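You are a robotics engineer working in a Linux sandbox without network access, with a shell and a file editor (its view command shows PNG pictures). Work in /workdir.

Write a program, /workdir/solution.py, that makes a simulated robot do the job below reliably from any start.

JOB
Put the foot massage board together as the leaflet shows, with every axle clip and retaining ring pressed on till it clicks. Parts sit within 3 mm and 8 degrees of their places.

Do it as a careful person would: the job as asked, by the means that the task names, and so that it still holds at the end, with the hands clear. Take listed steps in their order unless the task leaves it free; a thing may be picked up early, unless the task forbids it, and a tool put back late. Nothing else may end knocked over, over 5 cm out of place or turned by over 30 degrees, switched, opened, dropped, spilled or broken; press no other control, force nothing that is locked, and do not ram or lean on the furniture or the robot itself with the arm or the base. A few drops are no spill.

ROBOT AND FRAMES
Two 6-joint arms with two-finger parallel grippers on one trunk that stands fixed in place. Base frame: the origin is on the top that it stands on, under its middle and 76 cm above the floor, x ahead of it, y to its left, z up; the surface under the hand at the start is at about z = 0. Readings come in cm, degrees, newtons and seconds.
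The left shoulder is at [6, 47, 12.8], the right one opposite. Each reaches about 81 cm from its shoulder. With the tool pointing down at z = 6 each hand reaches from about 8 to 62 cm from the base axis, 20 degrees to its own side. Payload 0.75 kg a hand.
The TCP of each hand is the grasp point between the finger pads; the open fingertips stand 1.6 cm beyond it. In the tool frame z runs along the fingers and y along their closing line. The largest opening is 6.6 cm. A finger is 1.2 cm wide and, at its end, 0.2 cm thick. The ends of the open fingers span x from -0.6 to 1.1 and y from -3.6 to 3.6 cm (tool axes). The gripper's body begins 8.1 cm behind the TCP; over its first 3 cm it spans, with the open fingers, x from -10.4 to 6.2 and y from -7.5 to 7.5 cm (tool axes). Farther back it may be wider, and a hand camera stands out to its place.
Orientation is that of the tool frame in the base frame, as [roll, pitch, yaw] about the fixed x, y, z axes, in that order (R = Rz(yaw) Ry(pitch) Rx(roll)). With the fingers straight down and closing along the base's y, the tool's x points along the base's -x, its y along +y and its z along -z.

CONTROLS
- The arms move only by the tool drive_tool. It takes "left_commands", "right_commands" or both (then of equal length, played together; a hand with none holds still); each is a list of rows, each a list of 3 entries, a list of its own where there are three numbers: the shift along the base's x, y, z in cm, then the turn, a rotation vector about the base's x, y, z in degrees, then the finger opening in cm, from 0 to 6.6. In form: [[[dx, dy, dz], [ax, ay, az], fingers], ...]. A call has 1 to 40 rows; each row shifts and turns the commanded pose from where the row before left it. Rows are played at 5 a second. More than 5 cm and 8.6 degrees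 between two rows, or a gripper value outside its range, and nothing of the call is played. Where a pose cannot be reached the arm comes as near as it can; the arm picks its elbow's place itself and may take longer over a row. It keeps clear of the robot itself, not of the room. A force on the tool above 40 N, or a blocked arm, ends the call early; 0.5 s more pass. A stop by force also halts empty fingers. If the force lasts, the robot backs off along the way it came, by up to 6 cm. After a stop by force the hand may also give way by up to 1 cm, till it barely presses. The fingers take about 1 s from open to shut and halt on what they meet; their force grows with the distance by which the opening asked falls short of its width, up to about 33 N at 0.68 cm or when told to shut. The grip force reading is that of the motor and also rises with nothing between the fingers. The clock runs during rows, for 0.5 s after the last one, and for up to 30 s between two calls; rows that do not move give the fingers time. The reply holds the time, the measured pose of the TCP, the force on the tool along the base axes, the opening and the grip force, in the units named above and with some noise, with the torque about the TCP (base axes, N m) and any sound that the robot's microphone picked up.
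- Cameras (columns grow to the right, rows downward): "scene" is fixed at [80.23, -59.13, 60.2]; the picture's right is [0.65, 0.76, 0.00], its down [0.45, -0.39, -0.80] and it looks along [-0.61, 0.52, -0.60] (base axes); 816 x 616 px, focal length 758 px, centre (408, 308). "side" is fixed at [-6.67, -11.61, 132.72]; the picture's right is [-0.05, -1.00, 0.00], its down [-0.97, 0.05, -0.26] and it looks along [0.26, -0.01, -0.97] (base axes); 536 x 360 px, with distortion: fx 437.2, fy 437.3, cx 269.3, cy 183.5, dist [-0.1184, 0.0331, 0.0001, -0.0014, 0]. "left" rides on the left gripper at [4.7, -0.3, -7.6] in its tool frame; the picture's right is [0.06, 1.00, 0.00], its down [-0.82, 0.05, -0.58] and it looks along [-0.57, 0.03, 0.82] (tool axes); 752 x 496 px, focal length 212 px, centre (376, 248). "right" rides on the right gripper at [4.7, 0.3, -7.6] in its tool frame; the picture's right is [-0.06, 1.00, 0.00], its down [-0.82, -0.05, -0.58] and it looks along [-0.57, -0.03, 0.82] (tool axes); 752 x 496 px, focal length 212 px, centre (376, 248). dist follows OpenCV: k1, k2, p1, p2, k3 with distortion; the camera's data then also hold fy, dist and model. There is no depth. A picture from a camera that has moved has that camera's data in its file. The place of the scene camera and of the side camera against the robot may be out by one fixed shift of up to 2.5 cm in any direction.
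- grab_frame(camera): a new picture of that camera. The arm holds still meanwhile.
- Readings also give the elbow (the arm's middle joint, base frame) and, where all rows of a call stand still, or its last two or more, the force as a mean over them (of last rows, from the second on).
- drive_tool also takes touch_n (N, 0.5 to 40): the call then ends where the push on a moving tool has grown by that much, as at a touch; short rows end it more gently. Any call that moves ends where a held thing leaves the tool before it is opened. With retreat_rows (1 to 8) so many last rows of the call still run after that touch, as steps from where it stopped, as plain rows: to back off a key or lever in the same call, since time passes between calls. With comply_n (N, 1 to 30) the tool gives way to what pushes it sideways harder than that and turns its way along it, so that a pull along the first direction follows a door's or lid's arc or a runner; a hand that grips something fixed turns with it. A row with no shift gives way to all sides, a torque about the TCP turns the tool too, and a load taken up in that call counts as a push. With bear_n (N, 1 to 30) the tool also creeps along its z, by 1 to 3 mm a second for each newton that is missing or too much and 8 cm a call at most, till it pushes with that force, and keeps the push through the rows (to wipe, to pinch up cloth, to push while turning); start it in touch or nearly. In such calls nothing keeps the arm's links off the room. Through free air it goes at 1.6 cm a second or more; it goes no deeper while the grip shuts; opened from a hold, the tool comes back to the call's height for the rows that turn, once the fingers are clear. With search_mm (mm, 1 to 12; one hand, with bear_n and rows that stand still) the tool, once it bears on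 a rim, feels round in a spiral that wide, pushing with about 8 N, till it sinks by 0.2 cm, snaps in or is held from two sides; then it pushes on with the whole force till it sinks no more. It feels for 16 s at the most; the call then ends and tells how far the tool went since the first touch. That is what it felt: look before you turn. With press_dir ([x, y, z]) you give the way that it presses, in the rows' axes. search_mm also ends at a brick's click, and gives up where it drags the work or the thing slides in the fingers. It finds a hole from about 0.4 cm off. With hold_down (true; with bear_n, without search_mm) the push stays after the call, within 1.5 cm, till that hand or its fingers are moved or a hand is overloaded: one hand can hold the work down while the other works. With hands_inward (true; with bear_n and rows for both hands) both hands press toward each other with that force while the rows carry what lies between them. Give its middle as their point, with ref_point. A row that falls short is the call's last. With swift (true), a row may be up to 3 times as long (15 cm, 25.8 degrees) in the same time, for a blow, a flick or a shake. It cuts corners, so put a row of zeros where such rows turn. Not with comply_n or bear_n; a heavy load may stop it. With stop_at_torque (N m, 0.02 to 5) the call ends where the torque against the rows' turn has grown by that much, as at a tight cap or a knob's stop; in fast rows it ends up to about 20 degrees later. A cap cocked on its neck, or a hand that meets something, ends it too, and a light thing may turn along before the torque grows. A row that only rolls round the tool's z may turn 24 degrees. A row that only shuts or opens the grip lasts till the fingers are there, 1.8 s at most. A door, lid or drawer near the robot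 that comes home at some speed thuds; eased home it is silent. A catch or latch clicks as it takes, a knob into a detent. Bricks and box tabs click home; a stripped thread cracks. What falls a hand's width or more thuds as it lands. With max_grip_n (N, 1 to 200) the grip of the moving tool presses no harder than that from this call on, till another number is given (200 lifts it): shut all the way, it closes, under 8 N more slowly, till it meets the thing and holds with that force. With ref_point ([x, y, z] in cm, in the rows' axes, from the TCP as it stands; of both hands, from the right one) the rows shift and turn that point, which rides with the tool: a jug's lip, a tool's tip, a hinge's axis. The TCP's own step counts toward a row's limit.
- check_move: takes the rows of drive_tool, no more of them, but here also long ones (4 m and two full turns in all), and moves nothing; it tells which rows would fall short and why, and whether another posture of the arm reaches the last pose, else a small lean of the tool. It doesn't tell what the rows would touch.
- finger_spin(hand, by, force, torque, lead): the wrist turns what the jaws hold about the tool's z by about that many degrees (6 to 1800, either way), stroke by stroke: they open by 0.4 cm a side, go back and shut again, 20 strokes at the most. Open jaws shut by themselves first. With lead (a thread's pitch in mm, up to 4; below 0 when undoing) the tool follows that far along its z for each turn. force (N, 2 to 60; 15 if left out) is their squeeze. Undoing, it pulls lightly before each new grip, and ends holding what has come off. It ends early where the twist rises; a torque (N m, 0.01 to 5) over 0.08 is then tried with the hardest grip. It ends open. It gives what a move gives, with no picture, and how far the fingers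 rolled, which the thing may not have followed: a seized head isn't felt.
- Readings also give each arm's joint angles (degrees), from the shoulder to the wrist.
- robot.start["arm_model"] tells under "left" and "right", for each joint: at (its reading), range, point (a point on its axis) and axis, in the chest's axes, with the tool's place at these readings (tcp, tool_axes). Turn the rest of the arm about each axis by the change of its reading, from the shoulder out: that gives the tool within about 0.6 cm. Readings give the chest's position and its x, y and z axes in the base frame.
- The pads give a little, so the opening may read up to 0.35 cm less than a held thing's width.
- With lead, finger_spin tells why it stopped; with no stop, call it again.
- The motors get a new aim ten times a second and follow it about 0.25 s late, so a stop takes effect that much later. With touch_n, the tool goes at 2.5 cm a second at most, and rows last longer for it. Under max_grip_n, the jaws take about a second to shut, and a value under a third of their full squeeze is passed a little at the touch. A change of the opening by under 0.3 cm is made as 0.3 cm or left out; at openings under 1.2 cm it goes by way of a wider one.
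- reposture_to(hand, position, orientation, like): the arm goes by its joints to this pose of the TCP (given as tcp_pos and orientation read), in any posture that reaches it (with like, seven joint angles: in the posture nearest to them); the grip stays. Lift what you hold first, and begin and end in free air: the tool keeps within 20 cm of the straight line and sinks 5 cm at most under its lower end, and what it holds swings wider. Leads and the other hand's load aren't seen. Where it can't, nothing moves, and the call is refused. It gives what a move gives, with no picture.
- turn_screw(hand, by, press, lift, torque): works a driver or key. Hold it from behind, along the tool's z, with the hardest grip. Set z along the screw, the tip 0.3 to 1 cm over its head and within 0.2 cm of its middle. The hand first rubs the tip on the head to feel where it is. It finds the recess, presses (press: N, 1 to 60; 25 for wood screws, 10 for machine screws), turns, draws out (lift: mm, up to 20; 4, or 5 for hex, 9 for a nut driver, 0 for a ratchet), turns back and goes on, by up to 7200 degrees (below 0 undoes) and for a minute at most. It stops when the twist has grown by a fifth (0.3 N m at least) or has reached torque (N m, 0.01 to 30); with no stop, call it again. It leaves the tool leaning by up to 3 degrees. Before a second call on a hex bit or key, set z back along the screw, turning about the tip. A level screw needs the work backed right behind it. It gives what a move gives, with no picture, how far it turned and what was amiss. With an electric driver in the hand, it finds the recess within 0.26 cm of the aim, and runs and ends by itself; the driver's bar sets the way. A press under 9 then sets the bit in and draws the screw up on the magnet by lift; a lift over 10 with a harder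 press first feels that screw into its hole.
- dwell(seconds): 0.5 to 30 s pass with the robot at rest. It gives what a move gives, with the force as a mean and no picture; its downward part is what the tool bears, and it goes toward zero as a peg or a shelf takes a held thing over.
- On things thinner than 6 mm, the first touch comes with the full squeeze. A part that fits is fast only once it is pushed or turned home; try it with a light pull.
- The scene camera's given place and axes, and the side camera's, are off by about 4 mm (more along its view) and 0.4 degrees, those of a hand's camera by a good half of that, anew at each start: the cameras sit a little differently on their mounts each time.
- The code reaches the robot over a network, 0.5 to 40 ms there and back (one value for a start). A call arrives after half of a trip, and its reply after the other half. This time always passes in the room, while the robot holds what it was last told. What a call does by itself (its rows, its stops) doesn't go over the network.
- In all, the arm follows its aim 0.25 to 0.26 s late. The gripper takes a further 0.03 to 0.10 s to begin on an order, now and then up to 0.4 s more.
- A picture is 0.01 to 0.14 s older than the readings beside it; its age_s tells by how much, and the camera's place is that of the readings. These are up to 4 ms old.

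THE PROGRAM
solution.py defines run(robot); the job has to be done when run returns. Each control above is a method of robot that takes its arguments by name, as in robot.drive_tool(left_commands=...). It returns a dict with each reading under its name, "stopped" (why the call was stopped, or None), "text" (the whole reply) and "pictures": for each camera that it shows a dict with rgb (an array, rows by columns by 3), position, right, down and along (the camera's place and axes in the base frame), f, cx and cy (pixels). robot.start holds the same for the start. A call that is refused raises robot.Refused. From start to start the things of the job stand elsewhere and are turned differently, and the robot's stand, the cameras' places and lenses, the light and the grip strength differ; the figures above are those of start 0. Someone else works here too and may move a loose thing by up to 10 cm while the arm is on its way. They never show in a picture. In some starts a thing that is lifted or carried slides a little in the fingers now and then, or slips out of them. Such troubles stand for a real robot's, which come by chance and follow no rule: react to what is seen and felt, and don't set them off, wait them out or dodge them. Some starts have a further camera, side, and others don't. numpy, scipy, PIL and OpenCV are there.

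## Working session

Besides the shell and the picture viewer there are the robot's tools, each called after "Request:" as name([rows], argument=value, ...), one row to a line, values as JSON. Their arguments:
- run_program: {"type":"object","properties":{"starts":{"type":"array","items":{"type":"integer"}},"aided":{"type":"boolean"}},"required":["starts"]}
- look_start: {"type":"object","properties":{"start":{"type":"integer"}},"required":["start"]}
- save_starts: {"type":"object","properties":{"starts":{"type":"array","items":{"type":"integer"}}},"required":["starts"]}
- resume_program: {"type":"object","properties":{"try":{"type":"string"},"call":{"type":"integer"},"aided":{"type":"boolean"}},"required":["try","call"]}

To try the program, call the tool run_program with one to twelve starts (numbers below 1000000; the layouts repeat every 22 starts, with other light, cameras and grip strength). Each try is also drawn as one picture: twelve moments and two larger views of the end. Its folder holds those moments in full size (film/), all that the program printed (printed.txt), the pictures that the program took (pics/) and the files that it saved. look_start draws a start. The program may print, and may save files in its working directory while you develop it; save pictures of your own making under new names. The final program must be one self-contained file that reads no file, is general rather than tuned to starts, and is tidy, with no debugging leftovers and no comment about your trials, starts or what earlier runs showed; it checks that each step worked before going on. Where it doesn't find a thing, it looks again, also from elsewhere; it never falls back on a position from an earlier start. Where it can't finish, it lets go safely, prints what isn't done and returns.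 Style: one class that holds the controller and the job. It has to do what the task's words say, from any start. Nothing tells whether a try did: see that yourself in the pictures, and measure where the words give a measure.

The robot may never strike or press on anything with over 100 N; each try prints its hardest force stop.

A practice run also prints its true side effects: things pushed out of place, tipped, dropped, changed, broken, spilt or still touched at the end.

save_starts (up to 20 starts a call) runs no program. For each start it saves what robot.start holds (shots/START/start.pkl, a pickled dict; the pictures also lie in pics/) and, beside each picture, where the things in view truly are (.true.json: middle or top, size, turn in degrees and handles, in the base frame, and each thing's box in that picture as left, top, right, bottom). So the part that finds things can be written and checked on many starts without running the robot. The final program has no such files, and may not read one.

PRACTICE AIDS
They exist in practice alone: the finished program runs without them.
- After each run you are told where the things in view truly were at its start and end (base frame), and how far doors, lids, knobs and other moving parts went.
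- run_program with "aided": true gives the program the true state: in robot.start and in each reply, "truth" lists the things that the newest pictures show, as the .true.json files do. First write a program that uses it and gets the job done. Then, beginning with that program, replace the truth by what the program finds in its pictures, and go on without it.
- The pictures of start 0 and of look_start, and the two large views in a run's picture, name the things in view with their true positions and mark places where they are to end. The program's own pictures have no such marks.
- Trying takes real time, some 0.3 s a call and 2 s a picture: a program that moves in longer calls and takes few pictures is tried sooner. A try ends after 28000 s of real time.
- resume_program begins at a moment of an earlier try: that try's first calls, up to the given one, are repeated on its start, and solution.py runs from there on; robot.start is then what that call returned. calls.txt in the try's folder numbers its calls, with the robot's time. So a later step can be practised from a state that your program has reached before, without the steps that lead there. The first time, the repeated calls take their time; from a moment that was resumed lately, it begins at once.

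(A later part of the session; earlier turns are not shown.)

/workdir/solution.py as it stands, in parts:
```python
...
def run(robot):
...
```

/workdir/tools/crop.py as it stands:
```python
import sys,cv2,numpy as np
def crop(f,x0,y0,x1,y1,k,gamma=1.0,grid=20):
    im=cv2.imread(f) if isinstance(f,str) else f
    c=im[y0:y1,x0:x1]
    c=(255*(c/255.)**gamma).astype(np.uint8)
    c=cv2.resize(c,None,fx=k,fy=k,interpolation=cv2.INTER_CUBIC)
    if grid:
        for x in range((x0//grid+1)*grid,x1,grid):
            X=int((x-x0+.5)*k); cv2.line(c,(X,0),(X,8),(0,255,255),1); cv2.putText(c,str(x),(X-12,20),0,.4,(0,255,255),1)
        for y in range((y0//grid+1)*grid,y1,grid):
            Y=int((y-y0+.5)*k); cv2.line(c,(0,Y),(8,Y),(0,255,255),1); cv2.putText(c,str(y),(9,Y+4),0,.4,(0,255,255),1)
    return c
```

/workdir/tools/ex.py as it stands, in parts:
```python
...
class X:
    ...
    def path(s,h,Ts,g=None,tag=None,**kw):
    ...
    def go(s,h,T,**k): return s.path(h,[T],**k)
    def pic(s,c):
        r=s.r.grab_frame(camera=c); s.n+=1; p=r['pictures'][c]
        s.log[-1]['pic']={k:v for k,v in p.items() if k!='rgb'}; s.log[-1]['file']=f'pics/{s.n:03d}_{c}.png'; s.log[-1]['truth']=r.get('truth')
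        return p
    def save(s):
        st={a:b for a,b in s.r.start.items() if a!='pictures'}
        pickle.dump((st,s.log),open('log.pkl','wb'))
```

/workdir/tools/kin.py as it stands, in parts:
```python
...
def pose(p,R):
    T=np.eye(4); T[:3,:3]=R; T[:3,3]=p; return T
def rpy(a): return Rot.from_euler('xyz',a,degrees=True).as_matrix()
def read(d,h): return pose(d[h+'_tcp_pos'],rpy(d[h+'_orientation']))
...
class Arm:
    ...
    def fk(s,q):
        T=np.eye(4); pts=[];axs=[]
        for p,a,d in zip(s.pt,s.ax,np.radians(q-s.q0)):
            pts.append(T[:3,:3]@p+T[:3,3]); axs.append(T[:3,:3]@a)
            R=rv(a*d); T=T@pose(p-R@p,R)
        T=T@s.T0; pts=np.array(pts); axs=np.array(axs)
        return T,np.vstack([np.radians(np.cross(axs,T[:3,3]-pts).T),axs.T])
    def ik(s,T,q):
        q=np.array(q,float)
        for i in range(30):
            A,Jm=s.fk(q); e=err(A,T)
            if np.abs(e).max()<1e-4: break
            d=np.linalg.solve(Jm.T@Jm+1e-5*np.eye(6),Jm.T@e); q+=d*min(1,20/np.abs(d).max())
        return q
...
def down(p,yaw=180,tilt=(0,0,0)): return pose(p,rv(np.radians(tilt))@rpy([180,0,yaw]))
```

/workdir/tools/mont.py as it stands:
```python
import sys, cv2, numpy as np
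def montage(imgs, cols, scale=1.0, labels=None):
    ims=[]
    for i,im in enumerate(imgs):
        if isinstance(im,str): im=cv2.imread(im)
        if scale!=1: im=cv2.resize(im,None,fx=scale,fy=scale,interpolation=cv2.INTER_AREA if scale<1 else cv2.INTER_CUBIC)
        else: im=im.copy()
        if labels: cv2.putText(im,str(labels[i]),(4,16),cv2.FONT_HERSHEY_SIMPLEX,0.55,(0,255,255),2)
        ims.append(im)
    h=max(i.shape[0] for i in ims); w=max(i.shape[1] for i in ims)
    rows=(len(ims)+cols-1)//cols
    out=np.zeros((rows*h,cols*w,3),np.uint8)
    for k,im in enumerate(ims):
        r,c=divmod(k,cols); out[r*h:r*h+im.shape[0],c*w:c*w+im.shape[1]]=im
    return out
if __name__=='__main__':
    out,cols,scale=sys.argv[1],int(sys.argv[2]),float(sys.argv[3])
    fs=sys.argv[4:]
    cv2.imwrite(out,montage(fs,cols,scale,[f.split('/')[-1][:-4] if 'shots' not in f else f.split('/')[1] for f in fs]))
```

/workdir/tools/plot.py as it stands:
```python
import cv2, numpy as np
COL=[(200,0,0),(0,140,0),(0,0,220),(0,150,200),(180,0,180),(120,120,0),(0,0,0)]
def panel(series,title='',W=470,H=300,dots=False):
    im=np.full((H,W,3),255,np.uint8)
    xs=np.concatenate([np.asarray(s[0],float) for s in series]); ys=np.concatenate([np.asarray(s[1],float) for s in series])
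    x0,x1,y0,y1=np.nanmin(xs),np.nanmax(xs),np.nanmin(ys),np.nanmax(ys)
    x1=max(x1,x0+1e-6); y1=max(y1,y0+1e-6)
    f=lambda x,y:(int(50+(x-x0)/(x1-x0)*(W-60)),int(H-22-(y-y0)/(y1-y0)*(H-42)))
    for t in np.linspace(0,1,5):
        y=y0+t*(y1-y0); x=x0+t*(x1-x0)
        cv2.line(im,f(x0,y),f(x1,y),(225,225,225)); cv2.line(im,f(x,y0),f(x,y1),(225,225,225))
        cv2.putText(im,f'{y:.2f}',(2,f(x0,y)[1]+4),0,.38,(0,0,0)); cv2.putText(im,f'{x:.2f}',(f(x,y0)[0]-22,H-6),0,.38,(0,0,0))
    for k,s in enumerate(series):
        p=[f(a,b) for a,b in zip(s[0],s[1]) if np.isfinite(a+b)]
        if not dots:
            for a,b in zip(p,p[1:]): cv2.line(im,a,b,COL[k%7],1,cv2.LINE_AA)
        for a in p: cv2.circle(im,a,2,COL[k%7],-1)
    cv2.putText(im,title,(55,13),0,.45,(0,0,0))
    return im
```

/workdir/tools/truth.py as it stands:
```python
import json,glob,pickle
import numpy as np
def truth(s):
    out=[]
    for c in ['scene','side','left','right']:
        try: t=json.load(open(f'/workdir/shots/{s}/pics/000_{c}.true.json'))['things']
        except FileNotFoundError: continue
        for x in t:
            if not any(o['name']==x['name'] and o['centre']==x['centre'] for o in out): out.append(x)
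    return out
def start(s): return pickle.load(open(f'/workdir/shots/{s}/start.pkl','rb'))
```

View /workdir/view/a.png

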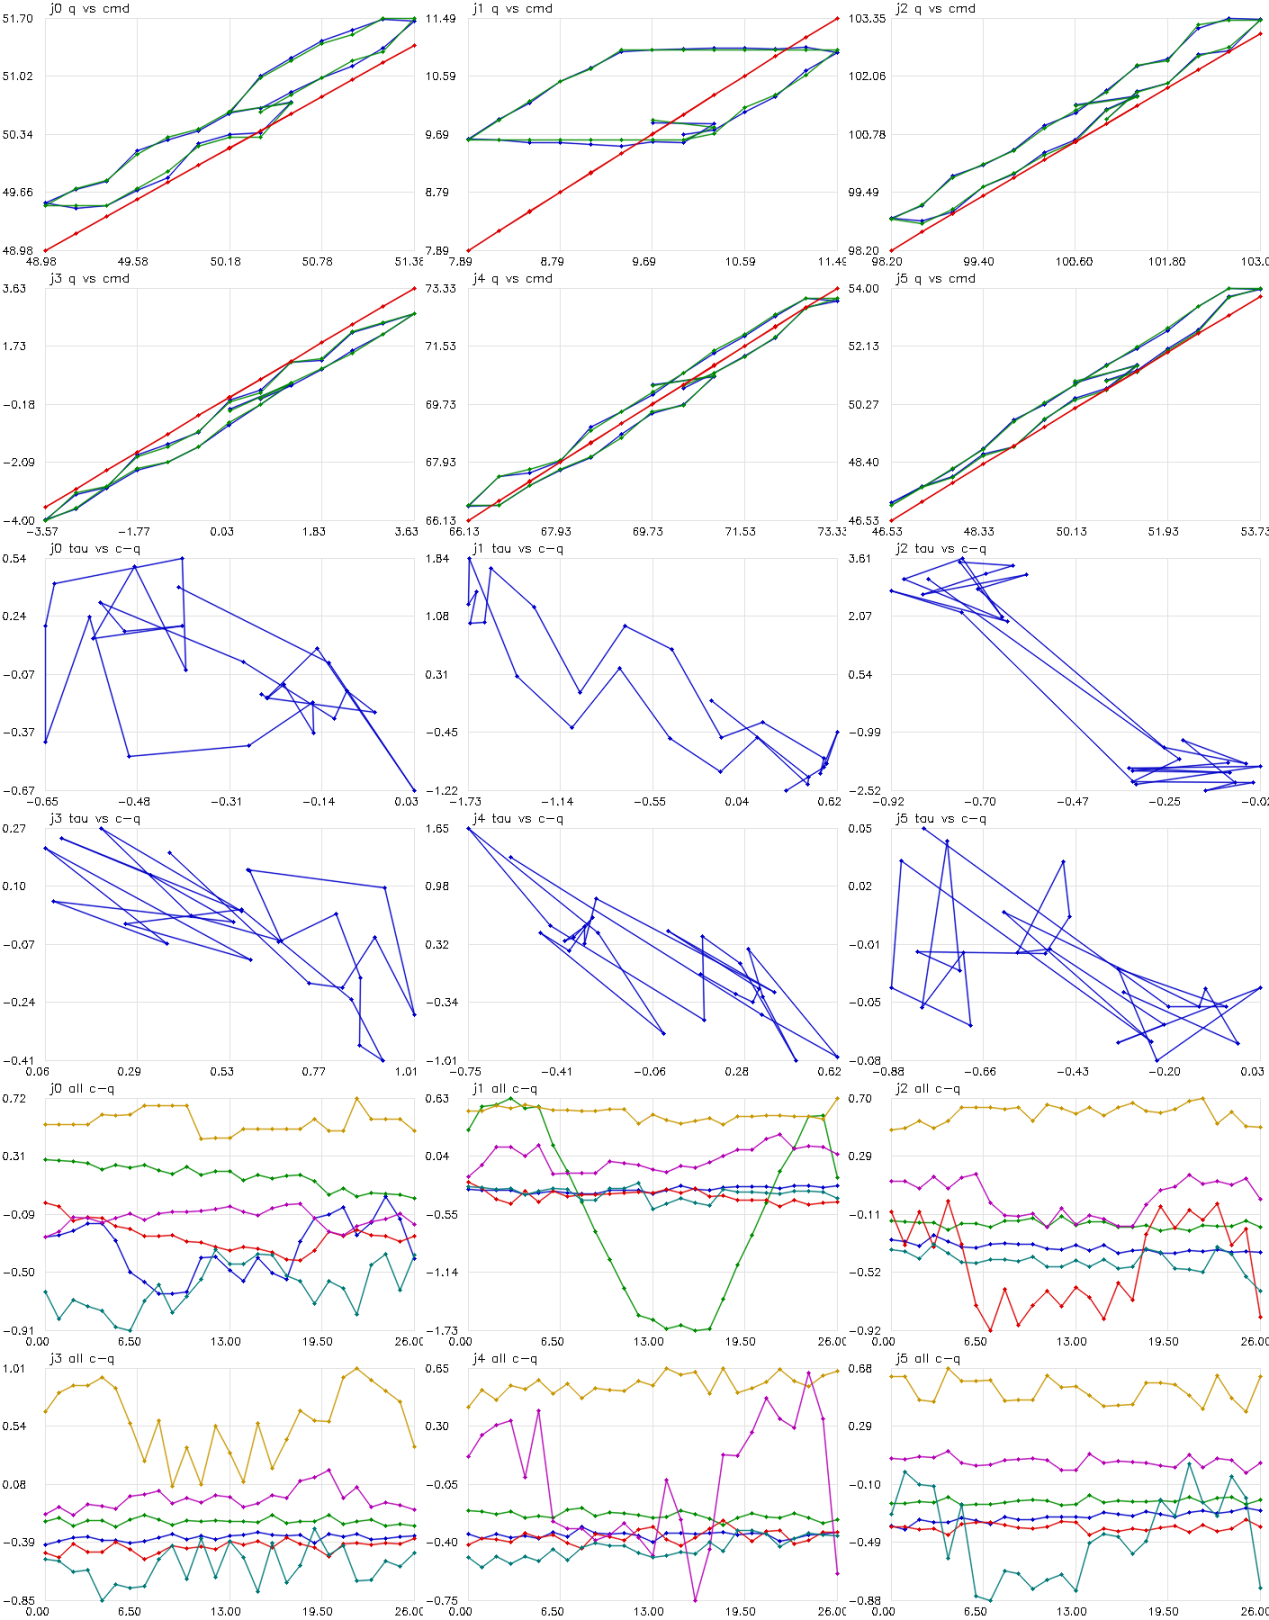

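```bash
cd /workdir
cat > tools/vis.py <<'EOF'
import cv2, numpy as np
from kin import *
def campose(p): 
    R=np.array([p['right'],p['down'],p['along']]).T
    return pose(p['position'],Rot.from_matrix(R).as_matrix())
def xf(T,P): return P@T[:3,:3].T+T[:3,3]
F,CX,CY=212.4,375.5,247.5
def proj(Q): return Q[...,:2]/Q[...,2:]*F+(CX,CY)
def box(c,s): return np.array([[x,y,z] for x in(-.5,.5) for y in(-.5,.5) for z in(-.5,.5)])*s+c
def circ(r,z,c=(0,0),n=40):
    a=np.arange(n)*2*np.pi/n
    return np.c_[c[0]+r*np.cos(a),c[1]+r*np.sin(a),np.full(n,z)]
def hull(Q):
    front=Q[:,2]>1.0
    if front.sum()==0: return None
    if not front.all():
        a,b=Q[front][:,None],Q[~front][None]
        Q=np.vstack([Q[front],(a+(b-a)*((a[...,2:]-1.0)/(a[...,2:]-b[...,2:]))).reshape(-1,3)])
    idx=cv2.convexHull(proj(Q).astype(np.float32),returnPoints=False)[:,0]
    return Q[idx]
def fill(mask,H,v=1):
    if H is not None: cv2.fillConvexPoly(mask,np.round(proj(H)*8).astype(np.int32),v,8,3)
    return mask
def at(img,uv):
    u=np.clip(np.round(uv[...,0]).astype(int),0,img.shape[1]-1); v=np.clip(np.round(uv[...,1]).astype(int),0,img.shape[0]-1)
    return img[v,u]
def edge_samples(H,step):
    A,B=H,np.roll(H,-1,0); a,b=proj(A),proj(B); d=b-a; L=np.linalg.norm(d,axis=1)+1e-9
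    cum=np.r_[0,np.cumsum(L)]; s=np.arange(step/2,cum[-1],step); i=np.searchsorted(cum,s)-1
    t=(s-cum[i])/L[i]; t=t*A[i,2]/(t*A[i,2]+(1-t)*B[i,2])
    return A[i]+t[:,None]*(B[i]-A[i]),np.c_[d[i,1],-d[i,0]]/L[i,None]
def silhouette(shape,M,size=(496,752)):
    "shape: list of (verts, hole_rims)"
    mask=np.zeros(size,np.uint8); hs=[]
    for verts,rims in shape:
        H=hull(xf(M,verts))
        if H is None: continue
        hs.append((H,1))
        if rims:
            hole=np.ones(size,np.uint8)
            for r in rims:
                G=hull(xf(M,r)); hole&=fill(np.zeros(size,np.uint8),G)
                if G is not None: hs.append((G,-1))
            mask|=fill(np.zeros(size,np.uint8),H)&~cv2.erode(hole,None,iterations=0)
        else: fill(mask,H)
    return mask,hs
def outline(shape,M,hide=None,step=3.):
    mask,hs=silhouette(shape,M)
    if not hs: return np.zeros((0,3)),np.zeros((0,2))
    S=[edge_samples(H,step) for H,_ in hs]
    Q=np.vstack([s[0] for s in S]); N=np.vstack([s[1]*k for s,(_,k) in zip(S,hs)])
    uv=proj(Q); ok=(uv>3).all(1)&(uv<(748,492)).all(1)
    ok&=(at(mask,uv+1.6*N)==0)&(at(mask,uv+3*N)==0)&(at(mask,uv-1.6*N)>0)
    if hide is not None: ok&=(at(hide,uv)==0)&(at(hide,uv+3*N)==0)&(at(hide,uv-3*N)==0)
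    return Q[ok],N[ok]
def sample(img,uv): 
    uv=uv.astype(np.float32); return cv2.remap(img,uv[...,0],uv[...,1],cv2.INTER_LINEAR,borderMode=cv2.BORDER_REPLICATE)
def find_edges(cmap,rgb,uv,N,reach,thr=.25):
    s=np.arange(-reach-1.5,reach+1.6,.5)
    prof=sample(cmap,uv[:,None]+s[None,:,None]*N[:,None])
    g=prof[:,:-6]-prof[:,6:]; sc=s[3:-3]
    g2=prof[:,2:-4]-prof[:,4:-2]
    k=np.argmax((g+g2)*(1-.5*(sc/(reach+.5))**2),1); i=np.arange(len(uv)); s0=sc[k]; ok=g[i,k]>thr
    t=np.linspace(-1.75,1.75,8)
    C=sample(rgb,uv[:,None]+(s0[:,None]+t)[...,None]*N[:,None])
    d=C[:,0]-C[:,-1]; u=np.clip(((C-C[:,-1:])*d[:,None]).sum(2)/((d*d).sum(1)[:,None]+1e-6),0,1)
    return s0-1.75+.5*(u.sum(1)-.5),ok
def jac(Q,N):
    "d(normal pixel shift)/d(point in camera)"
    return F/Q[:,2:]*np.c_[N,-(N*Q[:,:2]).sum(1)/Q[:,2]]
EOF
python3 - <<'EOF'
import sys; sys.path.insert(0,'tools')
from vis import *; import json
p='runs/004_start5/pics/050_right'
c=json.load(open(p+'.json')); T=campose(c); im=cv2.imread(p+'.png')
B=pose([33.5,-18.8,0],rpy([0,0,-92]))
def back(u,v,z):
    d=T[:3,:3]@np.array([(u-CX)/F,(v-CY)/F,1]); P=T[:3,3]+d*(z-T[2,3])/d[2]; return xf(np.linalg.inv(B),P).round(2)
im=cv2.resize(im[30:270,250:680],None,fx=4,fy=4,interpolation=cv2.INTER_CUBIC)
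from crop import crop
cv2.imwrite('view/a.png',crop(p+'.png',250,30,680,270,4,.6))
EOF
```

```text
(no output)
```

View /workdir/view/a.png

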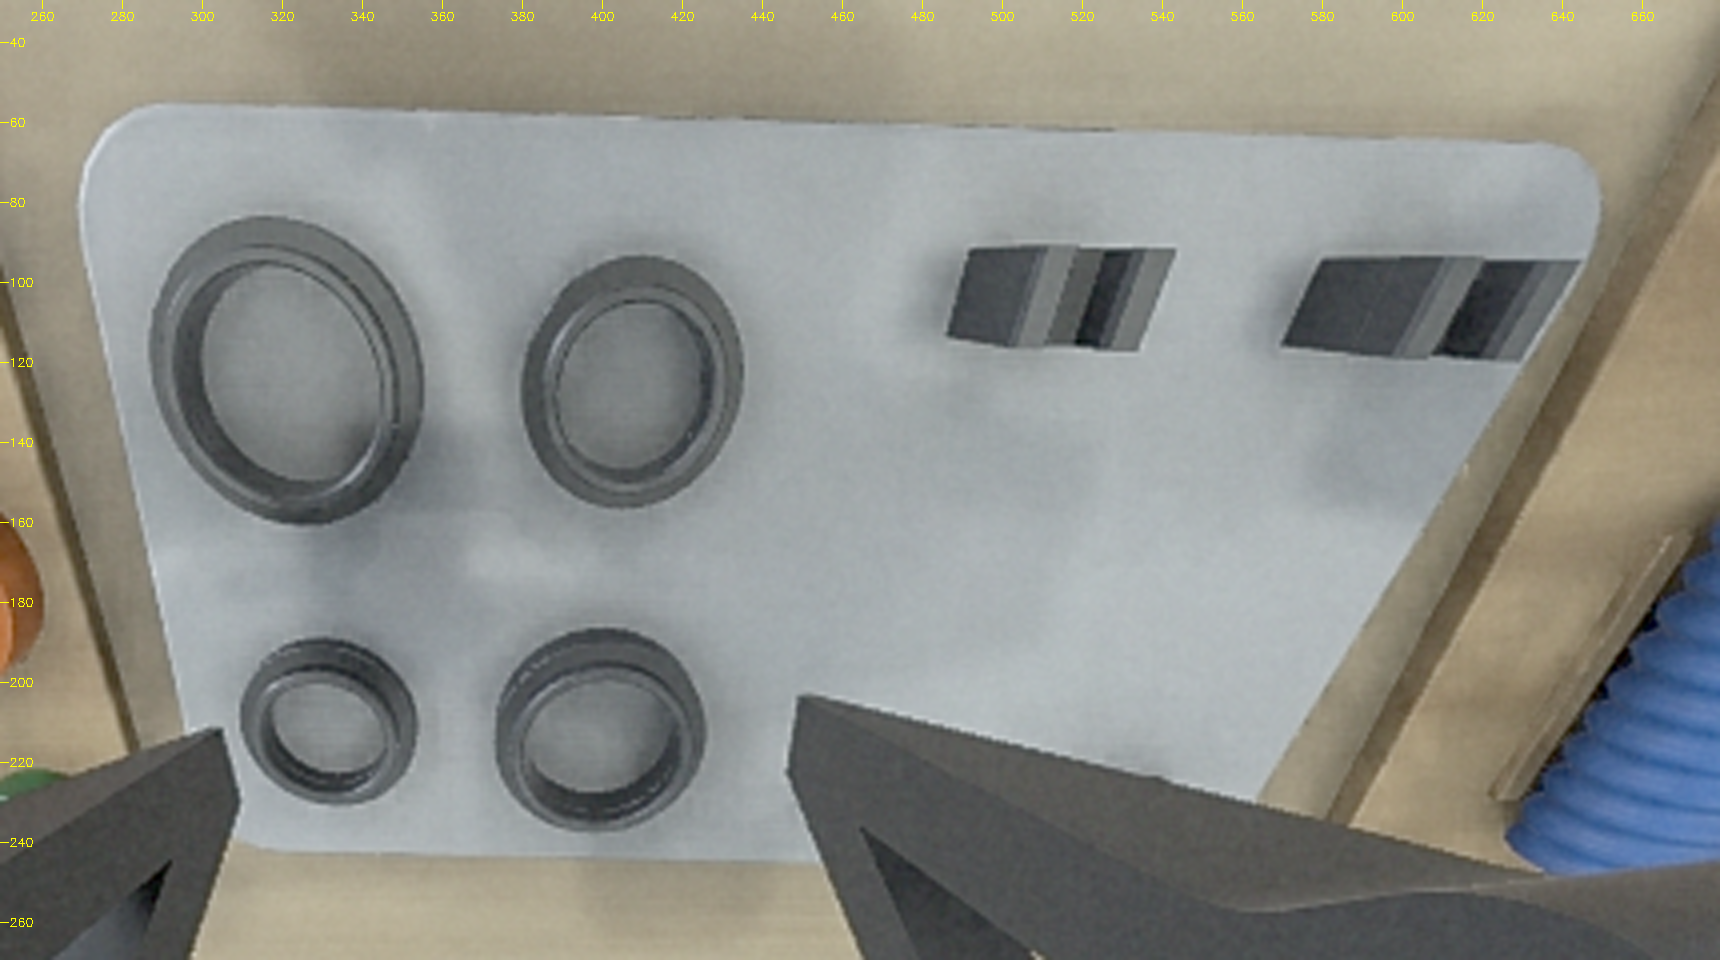

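```bash
cd /workdir; cat > solution.py <<'EOF'
import sys; sys.path.insert(0,'/workdir/tools')
from ex import *
def run(robot):
    x=X(robot); rng=np.random.default_rng(1)
    b=[t for t in robot.start['truth'] if t['name']=='massage board'][0]['centre']
    for h,sy in(('left',47),('right',-47)):
        A=x.arm[h]; o='left' if h=='right' else 'right'
        if h=='left': x.go(o,down([30,-47,28]))
        else: x.go(o,down([30,20,22])); x.go(o,down([30,47,25]))
        x.go(h,down([28,sy*.4,22]))
        n=0
        while n<(32 if h=='right' else 16):
            p=np.array([rng.uniform(18,37),b[1]+rng.uniform(-14,22),rng.uniform(8.5,16)])
            az=np.degrees(np.arctan2(p[1]-sy,p[0]-6))
            T=down(p,180+az+rng.uniform(-140,140),np.r_[rng.uniform(-12,12,2),0])
            w=T[:3,3]-20*T[:3,2]
            if np.linalg.norm(w-[6,sy,12.8])>58.5: continue
            if (T[:3,3]-10.4*T[:3,0])[0]>45 or np.hypot(*(T[:3,3]-10.4*T[:3,0]-[3,0,0])[:2])<13: continue
            q=A.ik(T,[np.abs(az)*np.sign(az*-sy),20,80,0,80,A.q(x.last)[5]])
            q[5]=(q[5]+180)%360-180
            qc=A.q(x.last)
            x.path(h,[A.fk(qc+(q-qc)*t)[0] if t==1 else pose(A.fk(qc+(q-qc)*t)[0][:3,3]+[0,0,2],A.fk(qc+(q-qc)*t)[0][:3,:3]) for t in(.25,.5,.75,1)]+[T],tag='view')
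            x.pic(h); n+=1
        if True:
            T=x.cmd[h].copy(); T[2,3]=18; x.go(h,T)
            T=down([16,sy*.35,10],180+(-90 if h=='left' else 90)); qc=A.q(x.last); q=A.ik(T,np.r_[qc[:5],0])
            x.path(h,[pose(A.fk(qc+(q-qc)*t)[0][:3,3]+[0,0,6],A.fk(qc+(q-qc)*t)[0][:3,:3]) for t in(.25,.5,.75,1)]+[T])
            for g in(6.6,5,3.6,3,1.5,0):
                x.path(h,[T]*5,g=g,tag='finger'); x.pic(h)
            T[2,3]=20; x.go(h,T,g=6.6)
    x.save()
EOF
```

```text
(no output)
```

Request:
run_program(starts=[3,14,10], aided=true)

```text
start 3: the program ran to its end; ended at 191 s after 131 calls; force stops 0; side effects: none; picture: runs/006_start3/film.png
truly, at the start (base frame, cm): massage board middle [29.0, 2.7, 2.4], turned -174.0 degrees; ribbed roller middle [37.0, 19.1, 2.8], turned -90.0 degrees; fluted roller middle [37.0, 27.1, 2.8], turned -90.0 degrees; large steel ball middle [26.0, -22.8, 2.7], turned -90.0 degrees; large steel ball middle [26.0, -35.2, 2.7], turned -90.0 degrees; small steel ball middle [26.0, -29.0, 2.3], turned -90.0 degrees; small steel ball middle [33.5, -29.0, 2.3], turned -90.0 degrees; axle clip middle [26.5, 29.6, 1.8], turned 0.0 degrees; axle clip middle [26.5, 25.2, 1.8], turned 0.0 degrees; axle clip middle [26.5, 20.8, 1.8], turned 0.0 degrees; axle clip middle [26.5, 16.4, 1.8], turned 0.0 degrees; large retaining ring middle [33.5, -23.4, 1.8], turned -90.0 degrees; large retaining ring middle [45.0, -38.1, 1.4], turned -91.0 degrees; small retaining ring middle [41.4, -29.7, 1.7], turned -146.0 degrees; small retaining ring middle [32.7, -35.0, 1.7], turned -90.0 degrees; table box left latch middle [34.6, -42.4, 11.9], turned to 148.0 degrees (shut 0.0, open 150.0)
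truly, at the end (base frame, cm): massage board middle [29.0, 2.7, 2.4], turned -174.0 degrees; ribbed roller middle [37.0, 19.1, 2.8], turned -90.0 degrees; fluted roller middle [37.0, 27.1, 2.8], turned -90.0 degrees; large steel ball middle [26.0, -22.8, 2.7], turned -90.0 degrees; large steel ball middle [26.0, -35.2, 2.7], turned -90.0 degrees; small steel ball middle [26.0, -29.0, 2.3], turned -90.0 degrees; small steel ball middle [33.5, -29.0, 2.3], turned -90.0 degrees; axle clip middle [26.5, 29.6, 1.8], turned 0.0 degrees; axle clip middle [26.5, 25.2, 1.8], turned 0.0 degrees; axle clip middle [26.5, 20.8, 1.8], turned 0.0 degrees; axle clip middle [26.5, 16.4, 1.8], turned 0.0 degrees; large retaining ring middle [33.5, -23.4, 1.8], turned -90.0 degrees; large retaining ring middle [45.0, -38.1, 1.4], turned -91.0 degrees; small retaining ring middle [41.4, -29.7, 1.7], turned -146.0 degrees; small retaining ring middle [32.7, -35.0, 1.7], turned -90.0 degrees; ball board middle [33.5, -29.0, 0.6], turned -90.0 degrees
truly, parts that move: table box left latch turns from 0 (shut) to 150 (open) degrees: 148 at the start, 148 to 148 on the way, 148 at the end

start 14: the program ran to its end; ended at 218 s after 131 calls; force stops 0; side effects: none; picture: runs/006_start14/film.png
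truly, at the start (base frame, cm): massage board middle [30.3, -9.8, 2.4], turned 179.0 degrees; ribbed roller middle [37.1, 14.4, 2.8], turned -88.0 degrees; fluted roller middle [36.8, 22.4, 2.8], turned -88.0 degrees; large steel ball middle [26.0, -27.8, 2.7], turned -90.0 degrees; large steel ball middle [26.0, -40.2, 2.7], turned -90.0 degrees; small steel ball middle [26.0, -34.0, 2.3], turned -90.0 degrees; small steel ball middle [33.5, -34.0, 2.3], turned -90.0 degrees; axle clip middle [26.2, 24.5, 1.8], turned 2.0 degrees; axle clip middle [26.4, 20.1, 1.8], turned 2.0 degrees; axle clip middle [26.6, 15.7, 1.8], turned 2.0 degrees; axle clip middle [26.7, 11.3, 1.8], turned 2.0 degrees; large retaining ring middle [33.5, -28.4, 1.8], turned -90.0 degrees; large retaining ring middle [44.4, -41.4, 1.5], turned 38.0 degrees; small retaining ring middle [42.5, -27.6, 1.7], turned -125.0 degrees; small retaining ring middle [32.7, -40.0, 1.7], turned -90.0 degrees; table box left latch middle [33.7, -47.7, 11.9], turned to 148.0 degrees (shut 0.0, open 150.0)
truly, at the end (base frame, cm): massage board middle [29.9, -4.2, 2.4], turned 166.0 degrees; ribbed roller middle [37.1, 14.4, 2.8], turned -88.0 degrees; fluted roller middle [36.8, 22.4, 2.8], turned -88.0 degrees; large steel ball middle [26.0, -27.8, 2.7], turned -90.0 degrees; large steel ball middle [26.0, -40.2, 2.7], turned -90.0 degrees; small steel ball middle [26.0, -34.0, 2.3], turned -90.0 degrees; small steel ball middle [33.5, -34.0, 2.3], turned -90.0 degrees; axle clip middle [26.2, 24.5, 1.8], turned 2.0 degrees; axle clip middle [26.4, 20.1, 1.8], turned 2.0 degrees; axle clip middle [26.6, 15.7, 1.8], turned 2.0 degrees; axle clip middle [26.7, 11.3, 1.8], turned 2.0 degrees; large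 retaining ring middle [33.5, -28.4, 1.8], turned -90.0 degrees; large retaining ring middle [44.4, -41.4, 1.5], turned 38.0 degrees; small retaining ring middle [42.5, -27.6, 1.7], turned -125.0 degrees; small retaining ring middle [32.7, -40.0, 1.7], turned -90.0 degrees; ball board middle [33.5, -34.0, 0.6], turned -90.0 degrees
truly, parts that move: table box left latch turns from 0 (shut) to 150 (open) degrees: 148 at the start, 148 to 148 on the way, 148 at the end

start 10: the program ran to its end; ended at 200 s after 131 calls; force stops 0; side effects: none; picture: runs/006_start10/film.png
truly, at the start (base frame, cm): massage board middle [30.0, -3.2, 2.4], turned 95.0 degrees; ribbed roller middle [37.7, 19.4, 2.8], turned -90.0 degrees; fluted roller middle [37.8, 27.4, 2.8], turned -90.0 degrees; large steel ball middle [29.5, -32.2, 2.7], turned 154.0 degrees; large steel ball middle [26.0, -35.2, 2.7], turned -90.0 degrees; small steel ball middle [26.0, -29.0, 2.3], turned -90.0 degrees; small steel ball middle [33.5, -29.0, 2.3], turned -89.0 degrees; axle clip middle [27.3, 29.9, 1.8], turned 0.0 degrees; axle clip middle [27.3, 25.5, 1.8], turned 0.0 degrees; axle clip middle [27.2, 21.1, 1.8], turned 0.0 degrees; axle clip middle [24.2, 17.5, 1.6], turned 85.0 degrees; large retaining ring middle [33.5, -23.4, 1.8], turned -90.0 degrees; large retaining ring middle [43.4, -33.3, 1.8], turned 135.0 degrees; small retaining ring middle [42.8, -22.6, 1.7], turned 143.0 degrees; small retaining ring middle [32.7, -35.0, 1.7], turned -90.0 degrees; table box left latch middle [33.7, -42.7, 11.9], turned to 148.0 degrees (shut 0.0, open 150.0)
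truly, at the end (base frame, cm): massage board middle [30.0, -3.2, 2.4], turned 95.0 degrees; ribbed roller middle [37.7, 19.4, 2.8], turned -90.0 degrees; fluted roller middle [37.8, 27.4, 2.8], turned -90.0 degrees; large steel ball middle [29.5, -32.2, 2.7], turned 154.0 degrees; large steel ball middle [26.0, -35.2, 2.7], turned -90.0 degrees; small steel ball middle [26.0, -29.0, 2.3], turned -90.0 degrees; small steel ball middle [33.5, -29.0, 2.3], turned -89.0 degrees; axle clip middle [27.3, 29.9, 1.8], turned 0.0 degrees; axle clip middle [27.3, 25.5, 1.8], turned 0.0 degrees; axle clip middle [27.2, 21.1, 1.8], turned 0.0 degrees; axle clip middle [24.2, 17.5, 1.6], turned 85.0 degrees; large retaining ring middle [33.5, -23.4, 1.8], turned -90.0 degrees; large retaining ring middle [43.4, -33.3, 1.8], turned 135.0 degrees; small retaining ring middle [42.8, -22.6, 1.7], turned 143.0 degrees; small retaining ring middle [32.7, -35.0, 1.7], turned -90.0 degrees; ball board middle [33.5, -29.0, 0.6], turned -90.0 degrees
truly, parts that move: table box left latch turns from 0 (shut) to 150 (open) degrees: 148 at the start, 148 to 148 on the way, 148 at the end
```

```bash
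cd /workdir; python3 - <<'EOF'
import sys; sys.path.insert(0,'tools')
from vis import *; import json
def px(x,y): return np.array([250+x/4-.5,30+y/4-.5])
def line(a,b): return np.cross(np.r_[px(*a),1],np.r_[px(*b),1])
def isect(a,b): c=np.cross(a,b); return c[:2]/c[2]
top=line((200,104),(1500,142)); left=line((84,260),(182,720)); bot=line((280,849),(800,860)); right=line((1580,280),(1258,792))
img=np.array([isect(top,left),isect(top,right),isect(bot,right),isect(bot,left)])
obj=np.array([[14,-7.8,0],[-14,-7.8,0],[-14,7.8,0],[14,7.8,0]])
K=np.array([[F,0,CX],[0,F,CY],[0,0,1]])
ok,r,t=cv2.solvePnP(obj,img,K,None); M=pose(t[:,0],rv(r[:,0])); T=np.linalg.inv(M)
print(proj(xf(M,obj))-img)
p='runs/004_start5/pics/050_right'
c=json.load(open(p+'.json')); Tr=campose(c); B=pose([33.5,-18.8,1.6],rpy([0,0,-92]))
print(err(Tr,B@T).round(2))
def back(x,y,z):
    u,v=px(x,y); d=T[:3,:3]@np.array([(u-CX)/F,(v-CY)/F,1]); return (T[:3,3]+d*(z-T[2,3])/d[2]).round(2)
for n,x,y,z in [('f2 base',948,335,0),('f2 base',968,250,0),('f1 base',1282,345,0),('f1 base',1322,260,0),('f1top',1392,357,3.1),('f1top',1450,257,3.1),('f1top',1580,262,3.1),('f1top',1522,360,3.1),('f2top',1010,346,3.1),('f2top',1175,249,3.1),('cupL',287,370,.8),('cupS',632,382,.8),('cupS',329,722,.8),('cupL',600,730,.8)]: print(n,back(x,y,z))
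EOF
python3 tools/mont.py view/a.png 3 0.8 $(ls runs/006_start3/pics/*right.png | tail -6)
```

```text
[[-0.06268407 -0.19010738]
 [-0.08750711 -0.36590227]
 [-0.47907761  0.69947765]
 [ 0.71805241  0.20272973]]
[-0.44 -0.56 -0.39  0.07 -0.77  3.  ]
f2 base [-2.51 -4.74  0.  ]
f2 base [-2.45 -6.07  0.  ]
f1 base [-9.05 -4.72  0.  ]
f1 base [-9.04 -6.07  0.  ]
f1top [-8.57 -4.77  3.1 ]
f1top [-8.62 -6.1   3.1 ]
f1top [-10.68  -6.09   3.1 ]
f1top [-10.72  -4.77   3.1 ]
f2top [-2.24 -4.77  3.1 ]
f2top [-4.31 -6.11  3.1 ]
cupL [10.24 -3.93  0.8 ]
cupS [ 3.63 -3.88  0.8 ]
cupS [10.16  3.44  0.8 ]
cupL [3.59 3.48 0.8 ]
```

View /workdir/view/a.png

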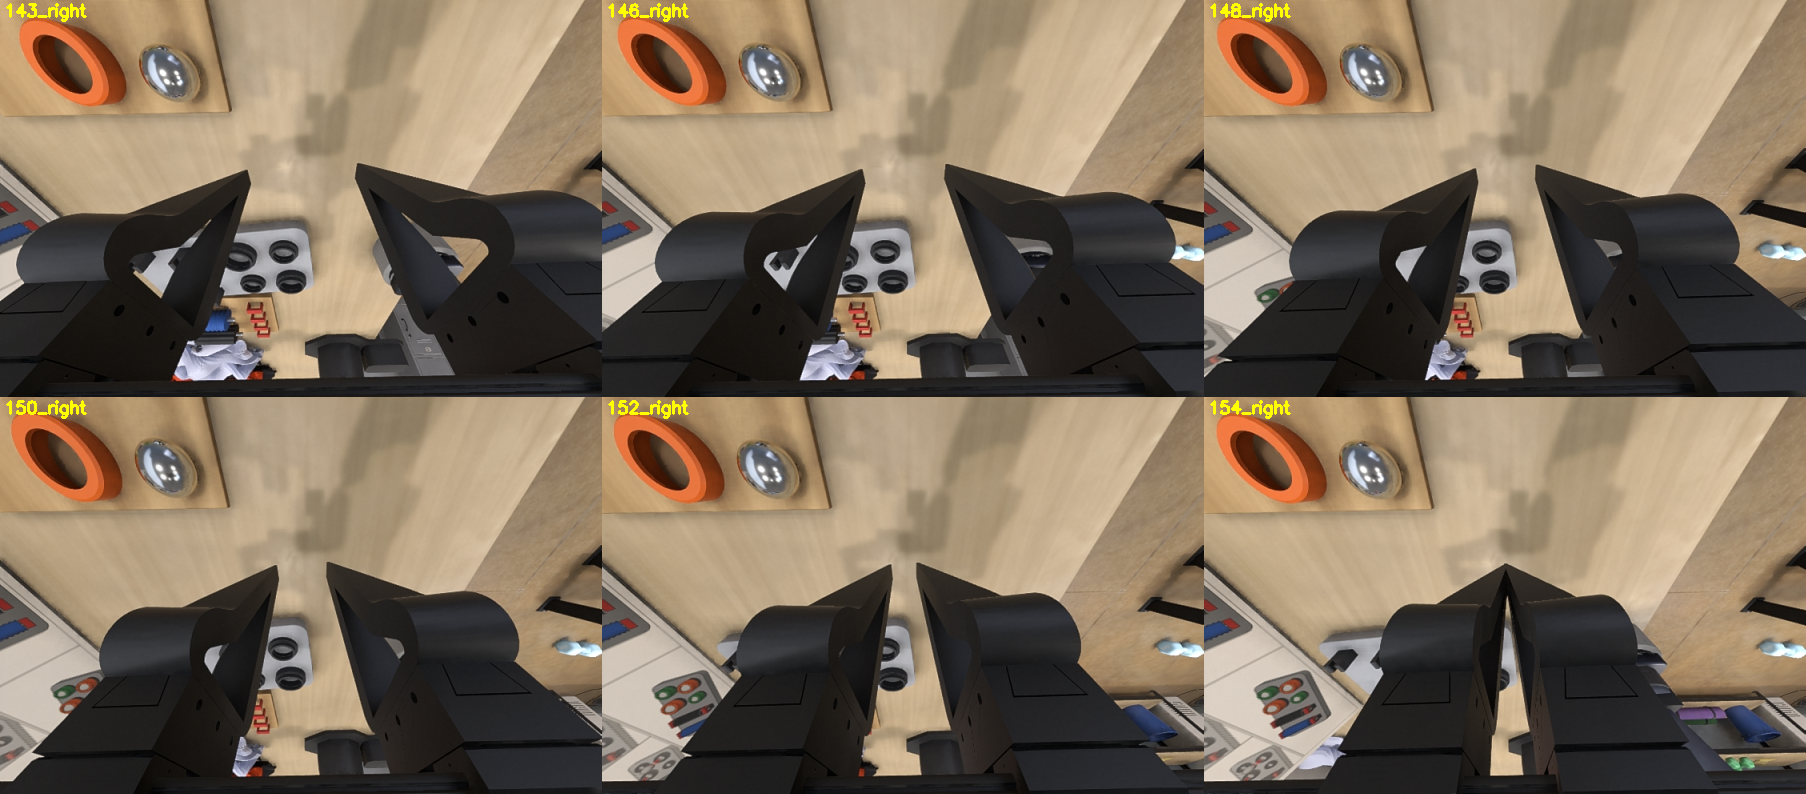

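```bash
cd /workdir; cat >> tools/vis.py <<'EOF'
def load(run):
    import pickle
    st,L=pickle.load(open(f'/workdir/runs/{run}/log.pkl','rb'))
    import glob,json
    fs=sorted(glob.glob(f'/workdir/runs/{run}/pics/*.png')); fs=[f for f in fs if '/000_' not in f]
    L2=[l for l in L if 'pic' in l]
    assert len(fs)==len(L2),(len(fs),len(L2))
    for l,f in zip(L2,fs): l['file']=f
    return st,L2
EOF
python3 - <<'EOF'
import sys; sys.path.insert(0,'tools')
from vis import *
from scipy.optimize import least_squares
# space carving of one finger in its own frame (x, y from the pad outward, z)
V=[]
for run in ['006_start3','006_start14','006_start10']:
    st,L=load(run)
    for l in L:
        if l['tag']!='finger': continue
        h=l['h']; im=cv2.imread(l['file']); M=np.linalg.inv(campose(l['pic']))@read(l,h)
        V.append((h,l[h+'_finger_gap'],M,im))
print([(v[0],v[1]) for v in V[:12]])
xs=np.arange(-3,3.2,.1); ys=np.arange(-.5,9,.1); zs=np.arange(-7.5,2.2,.1)
G=np.stack(np.meshgrid(xs,ys,zs,indexing='ij'),-1); cnt=np.zeros(G.shape[:3])
for h,g,M,im in V:
    light=(im.max(2)>125).astype(np.uint8)
    for sg in(1,-1):
      for sx in (1,-1):
        P=(G+[0,g/2,0])*[sx,sg,1]; Q=xf(M,P); uv=proj(Q); ok=(Q[...,2]>.3)&(uv>0).all(-1)&(uv<(751,495)).all(-1)
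        cnt+=ok*at(light,uv)
occ=cnt<4
for z in np.arange(1.8,-7,-.5):
    k=np.argmin(abs(zs-z)); o=occ[:,:,k]
    if o.any(): print(round(z,1),'x',xs[o.any(1)][[0,-1]].round(1),'y',ys[o.any(0)][[0,-1]].round(1))
EOF
```

```text
[('left', 6.6), ('left', 5.0), ('left', 3.6), ('left', 3.0), ('left', 1.5), ('left', 0.0), ('right', 6.6), ('right', 5.0), ('right', 3.6), ('right', 3.0), ('right', 1.5), ('right', 0.0)]
1.8 x [-0.1  0.1] y [0.3 0.7]
1.3 x [-0.3  0.3] y [0.3 1.1]
0.8 x [-0.5  0.5] y [0.3 1.5]
0.3 x [-0.7  0.7] y [0.3 2. ]
-0.2 x [-0.8  0.8] y [0.3 2.3]
-0.7 x [-1.  1.] y [0.3 2.7]
-1.2 x [-1.2  1.2] y [0.3 3.1]
-1.7 x [-1.3  1.3] y [0.3 4.8]
-2.2 x [-1.5  1.5] y [0.3 4.9]
-2.7 x [-1.7  1.7] y [0.3 5. ]
-3.2 x [-1.9  1.9] y [0.4 4.9]
-3.7 x [-2.  2.] y [0.4 4.6]
-4.2 x [-3.   3.1] y [0.4 8.6]
-4.7 x [-3.   3.1] y [0.5 8.2]
-5.2 x [-3.   3.1] y [0.6 8.9]
-5.7 x [-3.   3.1] y [0.6 8.9]
-6.2 x [-3.   3.1] y [0.5 8.9]
-6.7 x [-3.   3.1] y [0.5 8.9]
```

```bash
cd /workdir; cat >> tools/vis.py <<'EOF'
def frustum(*levels): return np.array([[sx*w,y,z] for z,w,y0,y1 in levels for sx in(-1,1) for y in(y0,y1)],float)
FINGER=[frustum((1.75,.32,0,.45),(-4.2,2.25,0,5.0)),frustum((-1.3,1.3,2,4.2),(-2.3,1.8,2,5.3),(-4.2,2.2,2,5.3)),frustum((-3.9,2.6,0,5.3),(-7,3.2,0,7))]
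def finger_mask(M,g):
    m=np.zeros((496,752),np.uint8)
    for v in FINGER:
        for s in(1,-1): fill(m,hull(xf(M,(v+[0,g/2,0])*[1,s,1])))
    m[462:]=1
    return cv2.dilate(m,np.ones((7,7),np.uint8))
G0=dict(top=1.6,cr=2.0,f1=-9.8,f2=-3.3,fy=5.35,fw=2.1,fd=1.35,ft=4.7,sw=.9,sz=3.5,c1=3.6,c2=10.2,cy=3.7,
  LR=2.5,Lh=2.5,Ln=2.15,Lt=3.2,Li=1.9,SR=2.1,Sh=2.3,Sn=1.75,St=2.9,Si=1.5)
def board_shapes(g):
    dark=[]
    for X in(g['f1'],g['f2']):
        for Y in(g['fy'],-g['fy']):
            dark.append((box((X,Y,(g['top']+g['sz'])/2),(g['fw'],g['fd'],g['sz']-g['top'])),None))
            for s in(1,-1): dark.append((box((X+s*(g['fw']+g['sw'])/4,Y,(g['top']+g['ft'])/2),((g['fw']-g['sw'])/2,g['fd'],g['ft']-g['top'])),None))
    for k,c in(('L',(g['c1'],g['cy'])),('L',(g['c2'],-g['cy'])),('S',(g['c1'],-g['cy'])),('S',(g['c2'],g['cy']))):
        rims=[circ(g[k+'i'],g['top'],c),circ(g[k+'i'],g[k+'t'],c)]
        dark.append((np.vstack([circ(g[k+'R'],g['top'],c),circ(g[k+'R'],g[k+'h'],c)]),rims))
        dark.append((np.vstack([circ(g[k+'n'],g['top'],c),circ(g[k+'n'],g[k+'t'],c)]),rims))
    r=g['cr']; o=np.vstack([circ(r,0,(sx*(14-r),sy*(7.8-r)),24) for sx in(1,-1) for sy in(1,-1)])
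    return dark,[(np.vstack([o,o+[0,0,g['top']]]),None)]
def maps(im):
    rgb=im[...,::-1].astype(np.float32); s=rgb.sum(2)+12
    return rgb,dict(dark=-np.log(s),grey=5*(rgb[...,2]-rgb[...,0])/s)
def matches(shape,M,cmap,rgb,hide,reach,thr):
    Q,N=outline(shape,M,hide)
    if len(Q)==0: return Q,N,np.zeros(0),np.zeros(0,bool)
    d,ok=find_edges(cmap,rgb,proj(Q),N,reach,thr)
    return Q,N,d,ok
def fit_board(im,M,hide,g,reaches=(16,12,8,5,3,2,2)):
    dark,plate=board_shapes(g); rgb,mp=maps(im)
    for r in reaches:
        dm=cv2.dilate(silhouette(dark,M)[0],np.ones((3,3),np.uint8))
        a=matches(dark,M,mp['dark'],rgb,hide,r,.4); b=matches(plate,M,mp['grey'],rgb,hide|dm,r,.2)
        Q,N,d,ok=[np.concatenate(x) for x in zip(a,b)]
        if ok.sum()<20: return M,None
        Jp=jac(Q[ok],N[ok]); Jm=np.c_[Jp,np.cross(Q[ok],Jp)]; x=np.zeros(6)
        for i in range(6):
            res=d[ok]-Jm@x; w=1/(1+(res/max(.4,r/(2+i)))**2)
            x=np.linalg.solve(Jm.T@(Jm*w[:,None])+np.diag([1]*3+[100]*3),Jm.T@(w*d[ok]))
        M=pose(x[:3],rv(x[3:]))@M
    return M,(Q,N,d,ok,len(a[0]))
def draw(im,info,k=2):
    o=cv2.resize(im,None,fx=k,fy=k,interpolation=cv2.INTER_CUBIC); Q,N,d,ok=info[:4]
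    for p,a,b in zip(proj(Q),d,ok):
        cv2.circle(o,tuple(np.round(((p+.5)*k-.5)*8).astype(int)),8,(0,255,0) if b and abs(a)<.7 else (0,255,255) if b else (0,0,255),-1,cv2.LINE_AA,3)
    return o
def board_truth(l):
    t=[t for t in l['truth'] if t['name']=='massage board']
    return pose([*t[0]['centre'][:2],0],rpy([0,0,t[0]['yaw']])) if t else None
EOF
cat > tools/ba.py <<'EOF'
import sys; sys.path.insert(0,'tools')
from vis import *; from mont import montage; import pickle
V=[]
for run in ['006_start3','006_start14','006_start10']:
    st,L=load(run)
    for l in L:
        B=board_truth(l)
        if l['tag']!='view' or B is None: continue
        h=l['h']; C=campose(l['pic']); im=cv2.imread(l['file'])
        hide=finger_mask(np.linalg.inv(C)@read(l,h),l[h+'_finger_gap'])
        M,info=fit_board(im,np.linalg.inv(C)@B,hide,G0)
        if info is None: continue
        V.append(dict(run=run,l=l,M=M,B=B,C=C,n=len(info[0]),q=(info[3]&(abs(info[2])<1.5)).mean()))
print(len(V),np.round([v['q'] for v in V],2))
pickle.dump(V,open('view/V.pkl','wb'))
ims=[]
for v in V[2::23]:
    l=v['l'];h=l['h'];im=cv2.imread(l['file']); hide=finger_mask(np.linalg.inv(v['C'])@read(l,h),l[h+'_finger_gap'])
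    M,info=fit_board(im,v['M'],hide,G0,(2,)); im[hide>0,2]+=40; ims.append(draw(im,info,1))
cv2.imwrite('view/a.png',montage(ims[:6],2))
EOF
time python3 tools/ba.py
```

```text
143 [0.83 0.82 0.62 0.82 0.86 0.69 0.87 0.7  0.8  0.86 0.67 0.74 0.65 0.71
 0.73 0.65 0.8  0.79 0.87 0.84 0.72 0.78 0.71 0.77 0.82 0.75 0.82 0.77
 0.71 0.9  0.66 0.64 0.67 0.72 0.75 0.76 0.84 0.72 0.75 0.68 0.8  0.73
 0.74 0.83 0.65 0.64 0.74 0.96 0.88 0.85 0.86 0.72 0.92 0.21 0.83 0.72
 0.74 0.76 0.86 0.75 0.75 0.83 0.73 0.87 0.4  0.67 0.93 0.64 0.3  0.76
 0.65 0.74 0.72 0.68 0.78 0.42 0.71 0.85 0.88 0.73 0.91 0.71 0.79 0.75
 0.72 0.71 0.67 0.64 0.82 0.82 0.77 0.69 0.73 0.73 0.66 0.8  0.87 0.19
 0.78 0.7  0.89 0.86 0.79 0.86 0.65 0.77 0.74 0.8  0.93 0.77 0.63 0.89
 0.88 0.74 0.77 0.75 0.79 0.78 0.72 0.7  0.72 0.78 0.84 0.86 0.79 0.72
 0.8  0.68 0.83 0.74 0.69 0.77 0.79 0.74 0.79 0.75 0.72 0.8  0.86 0.79
 0.84 0.68 0.47]
real	0m12.037s
user	0m11.841s
sys	0m0.335s
```

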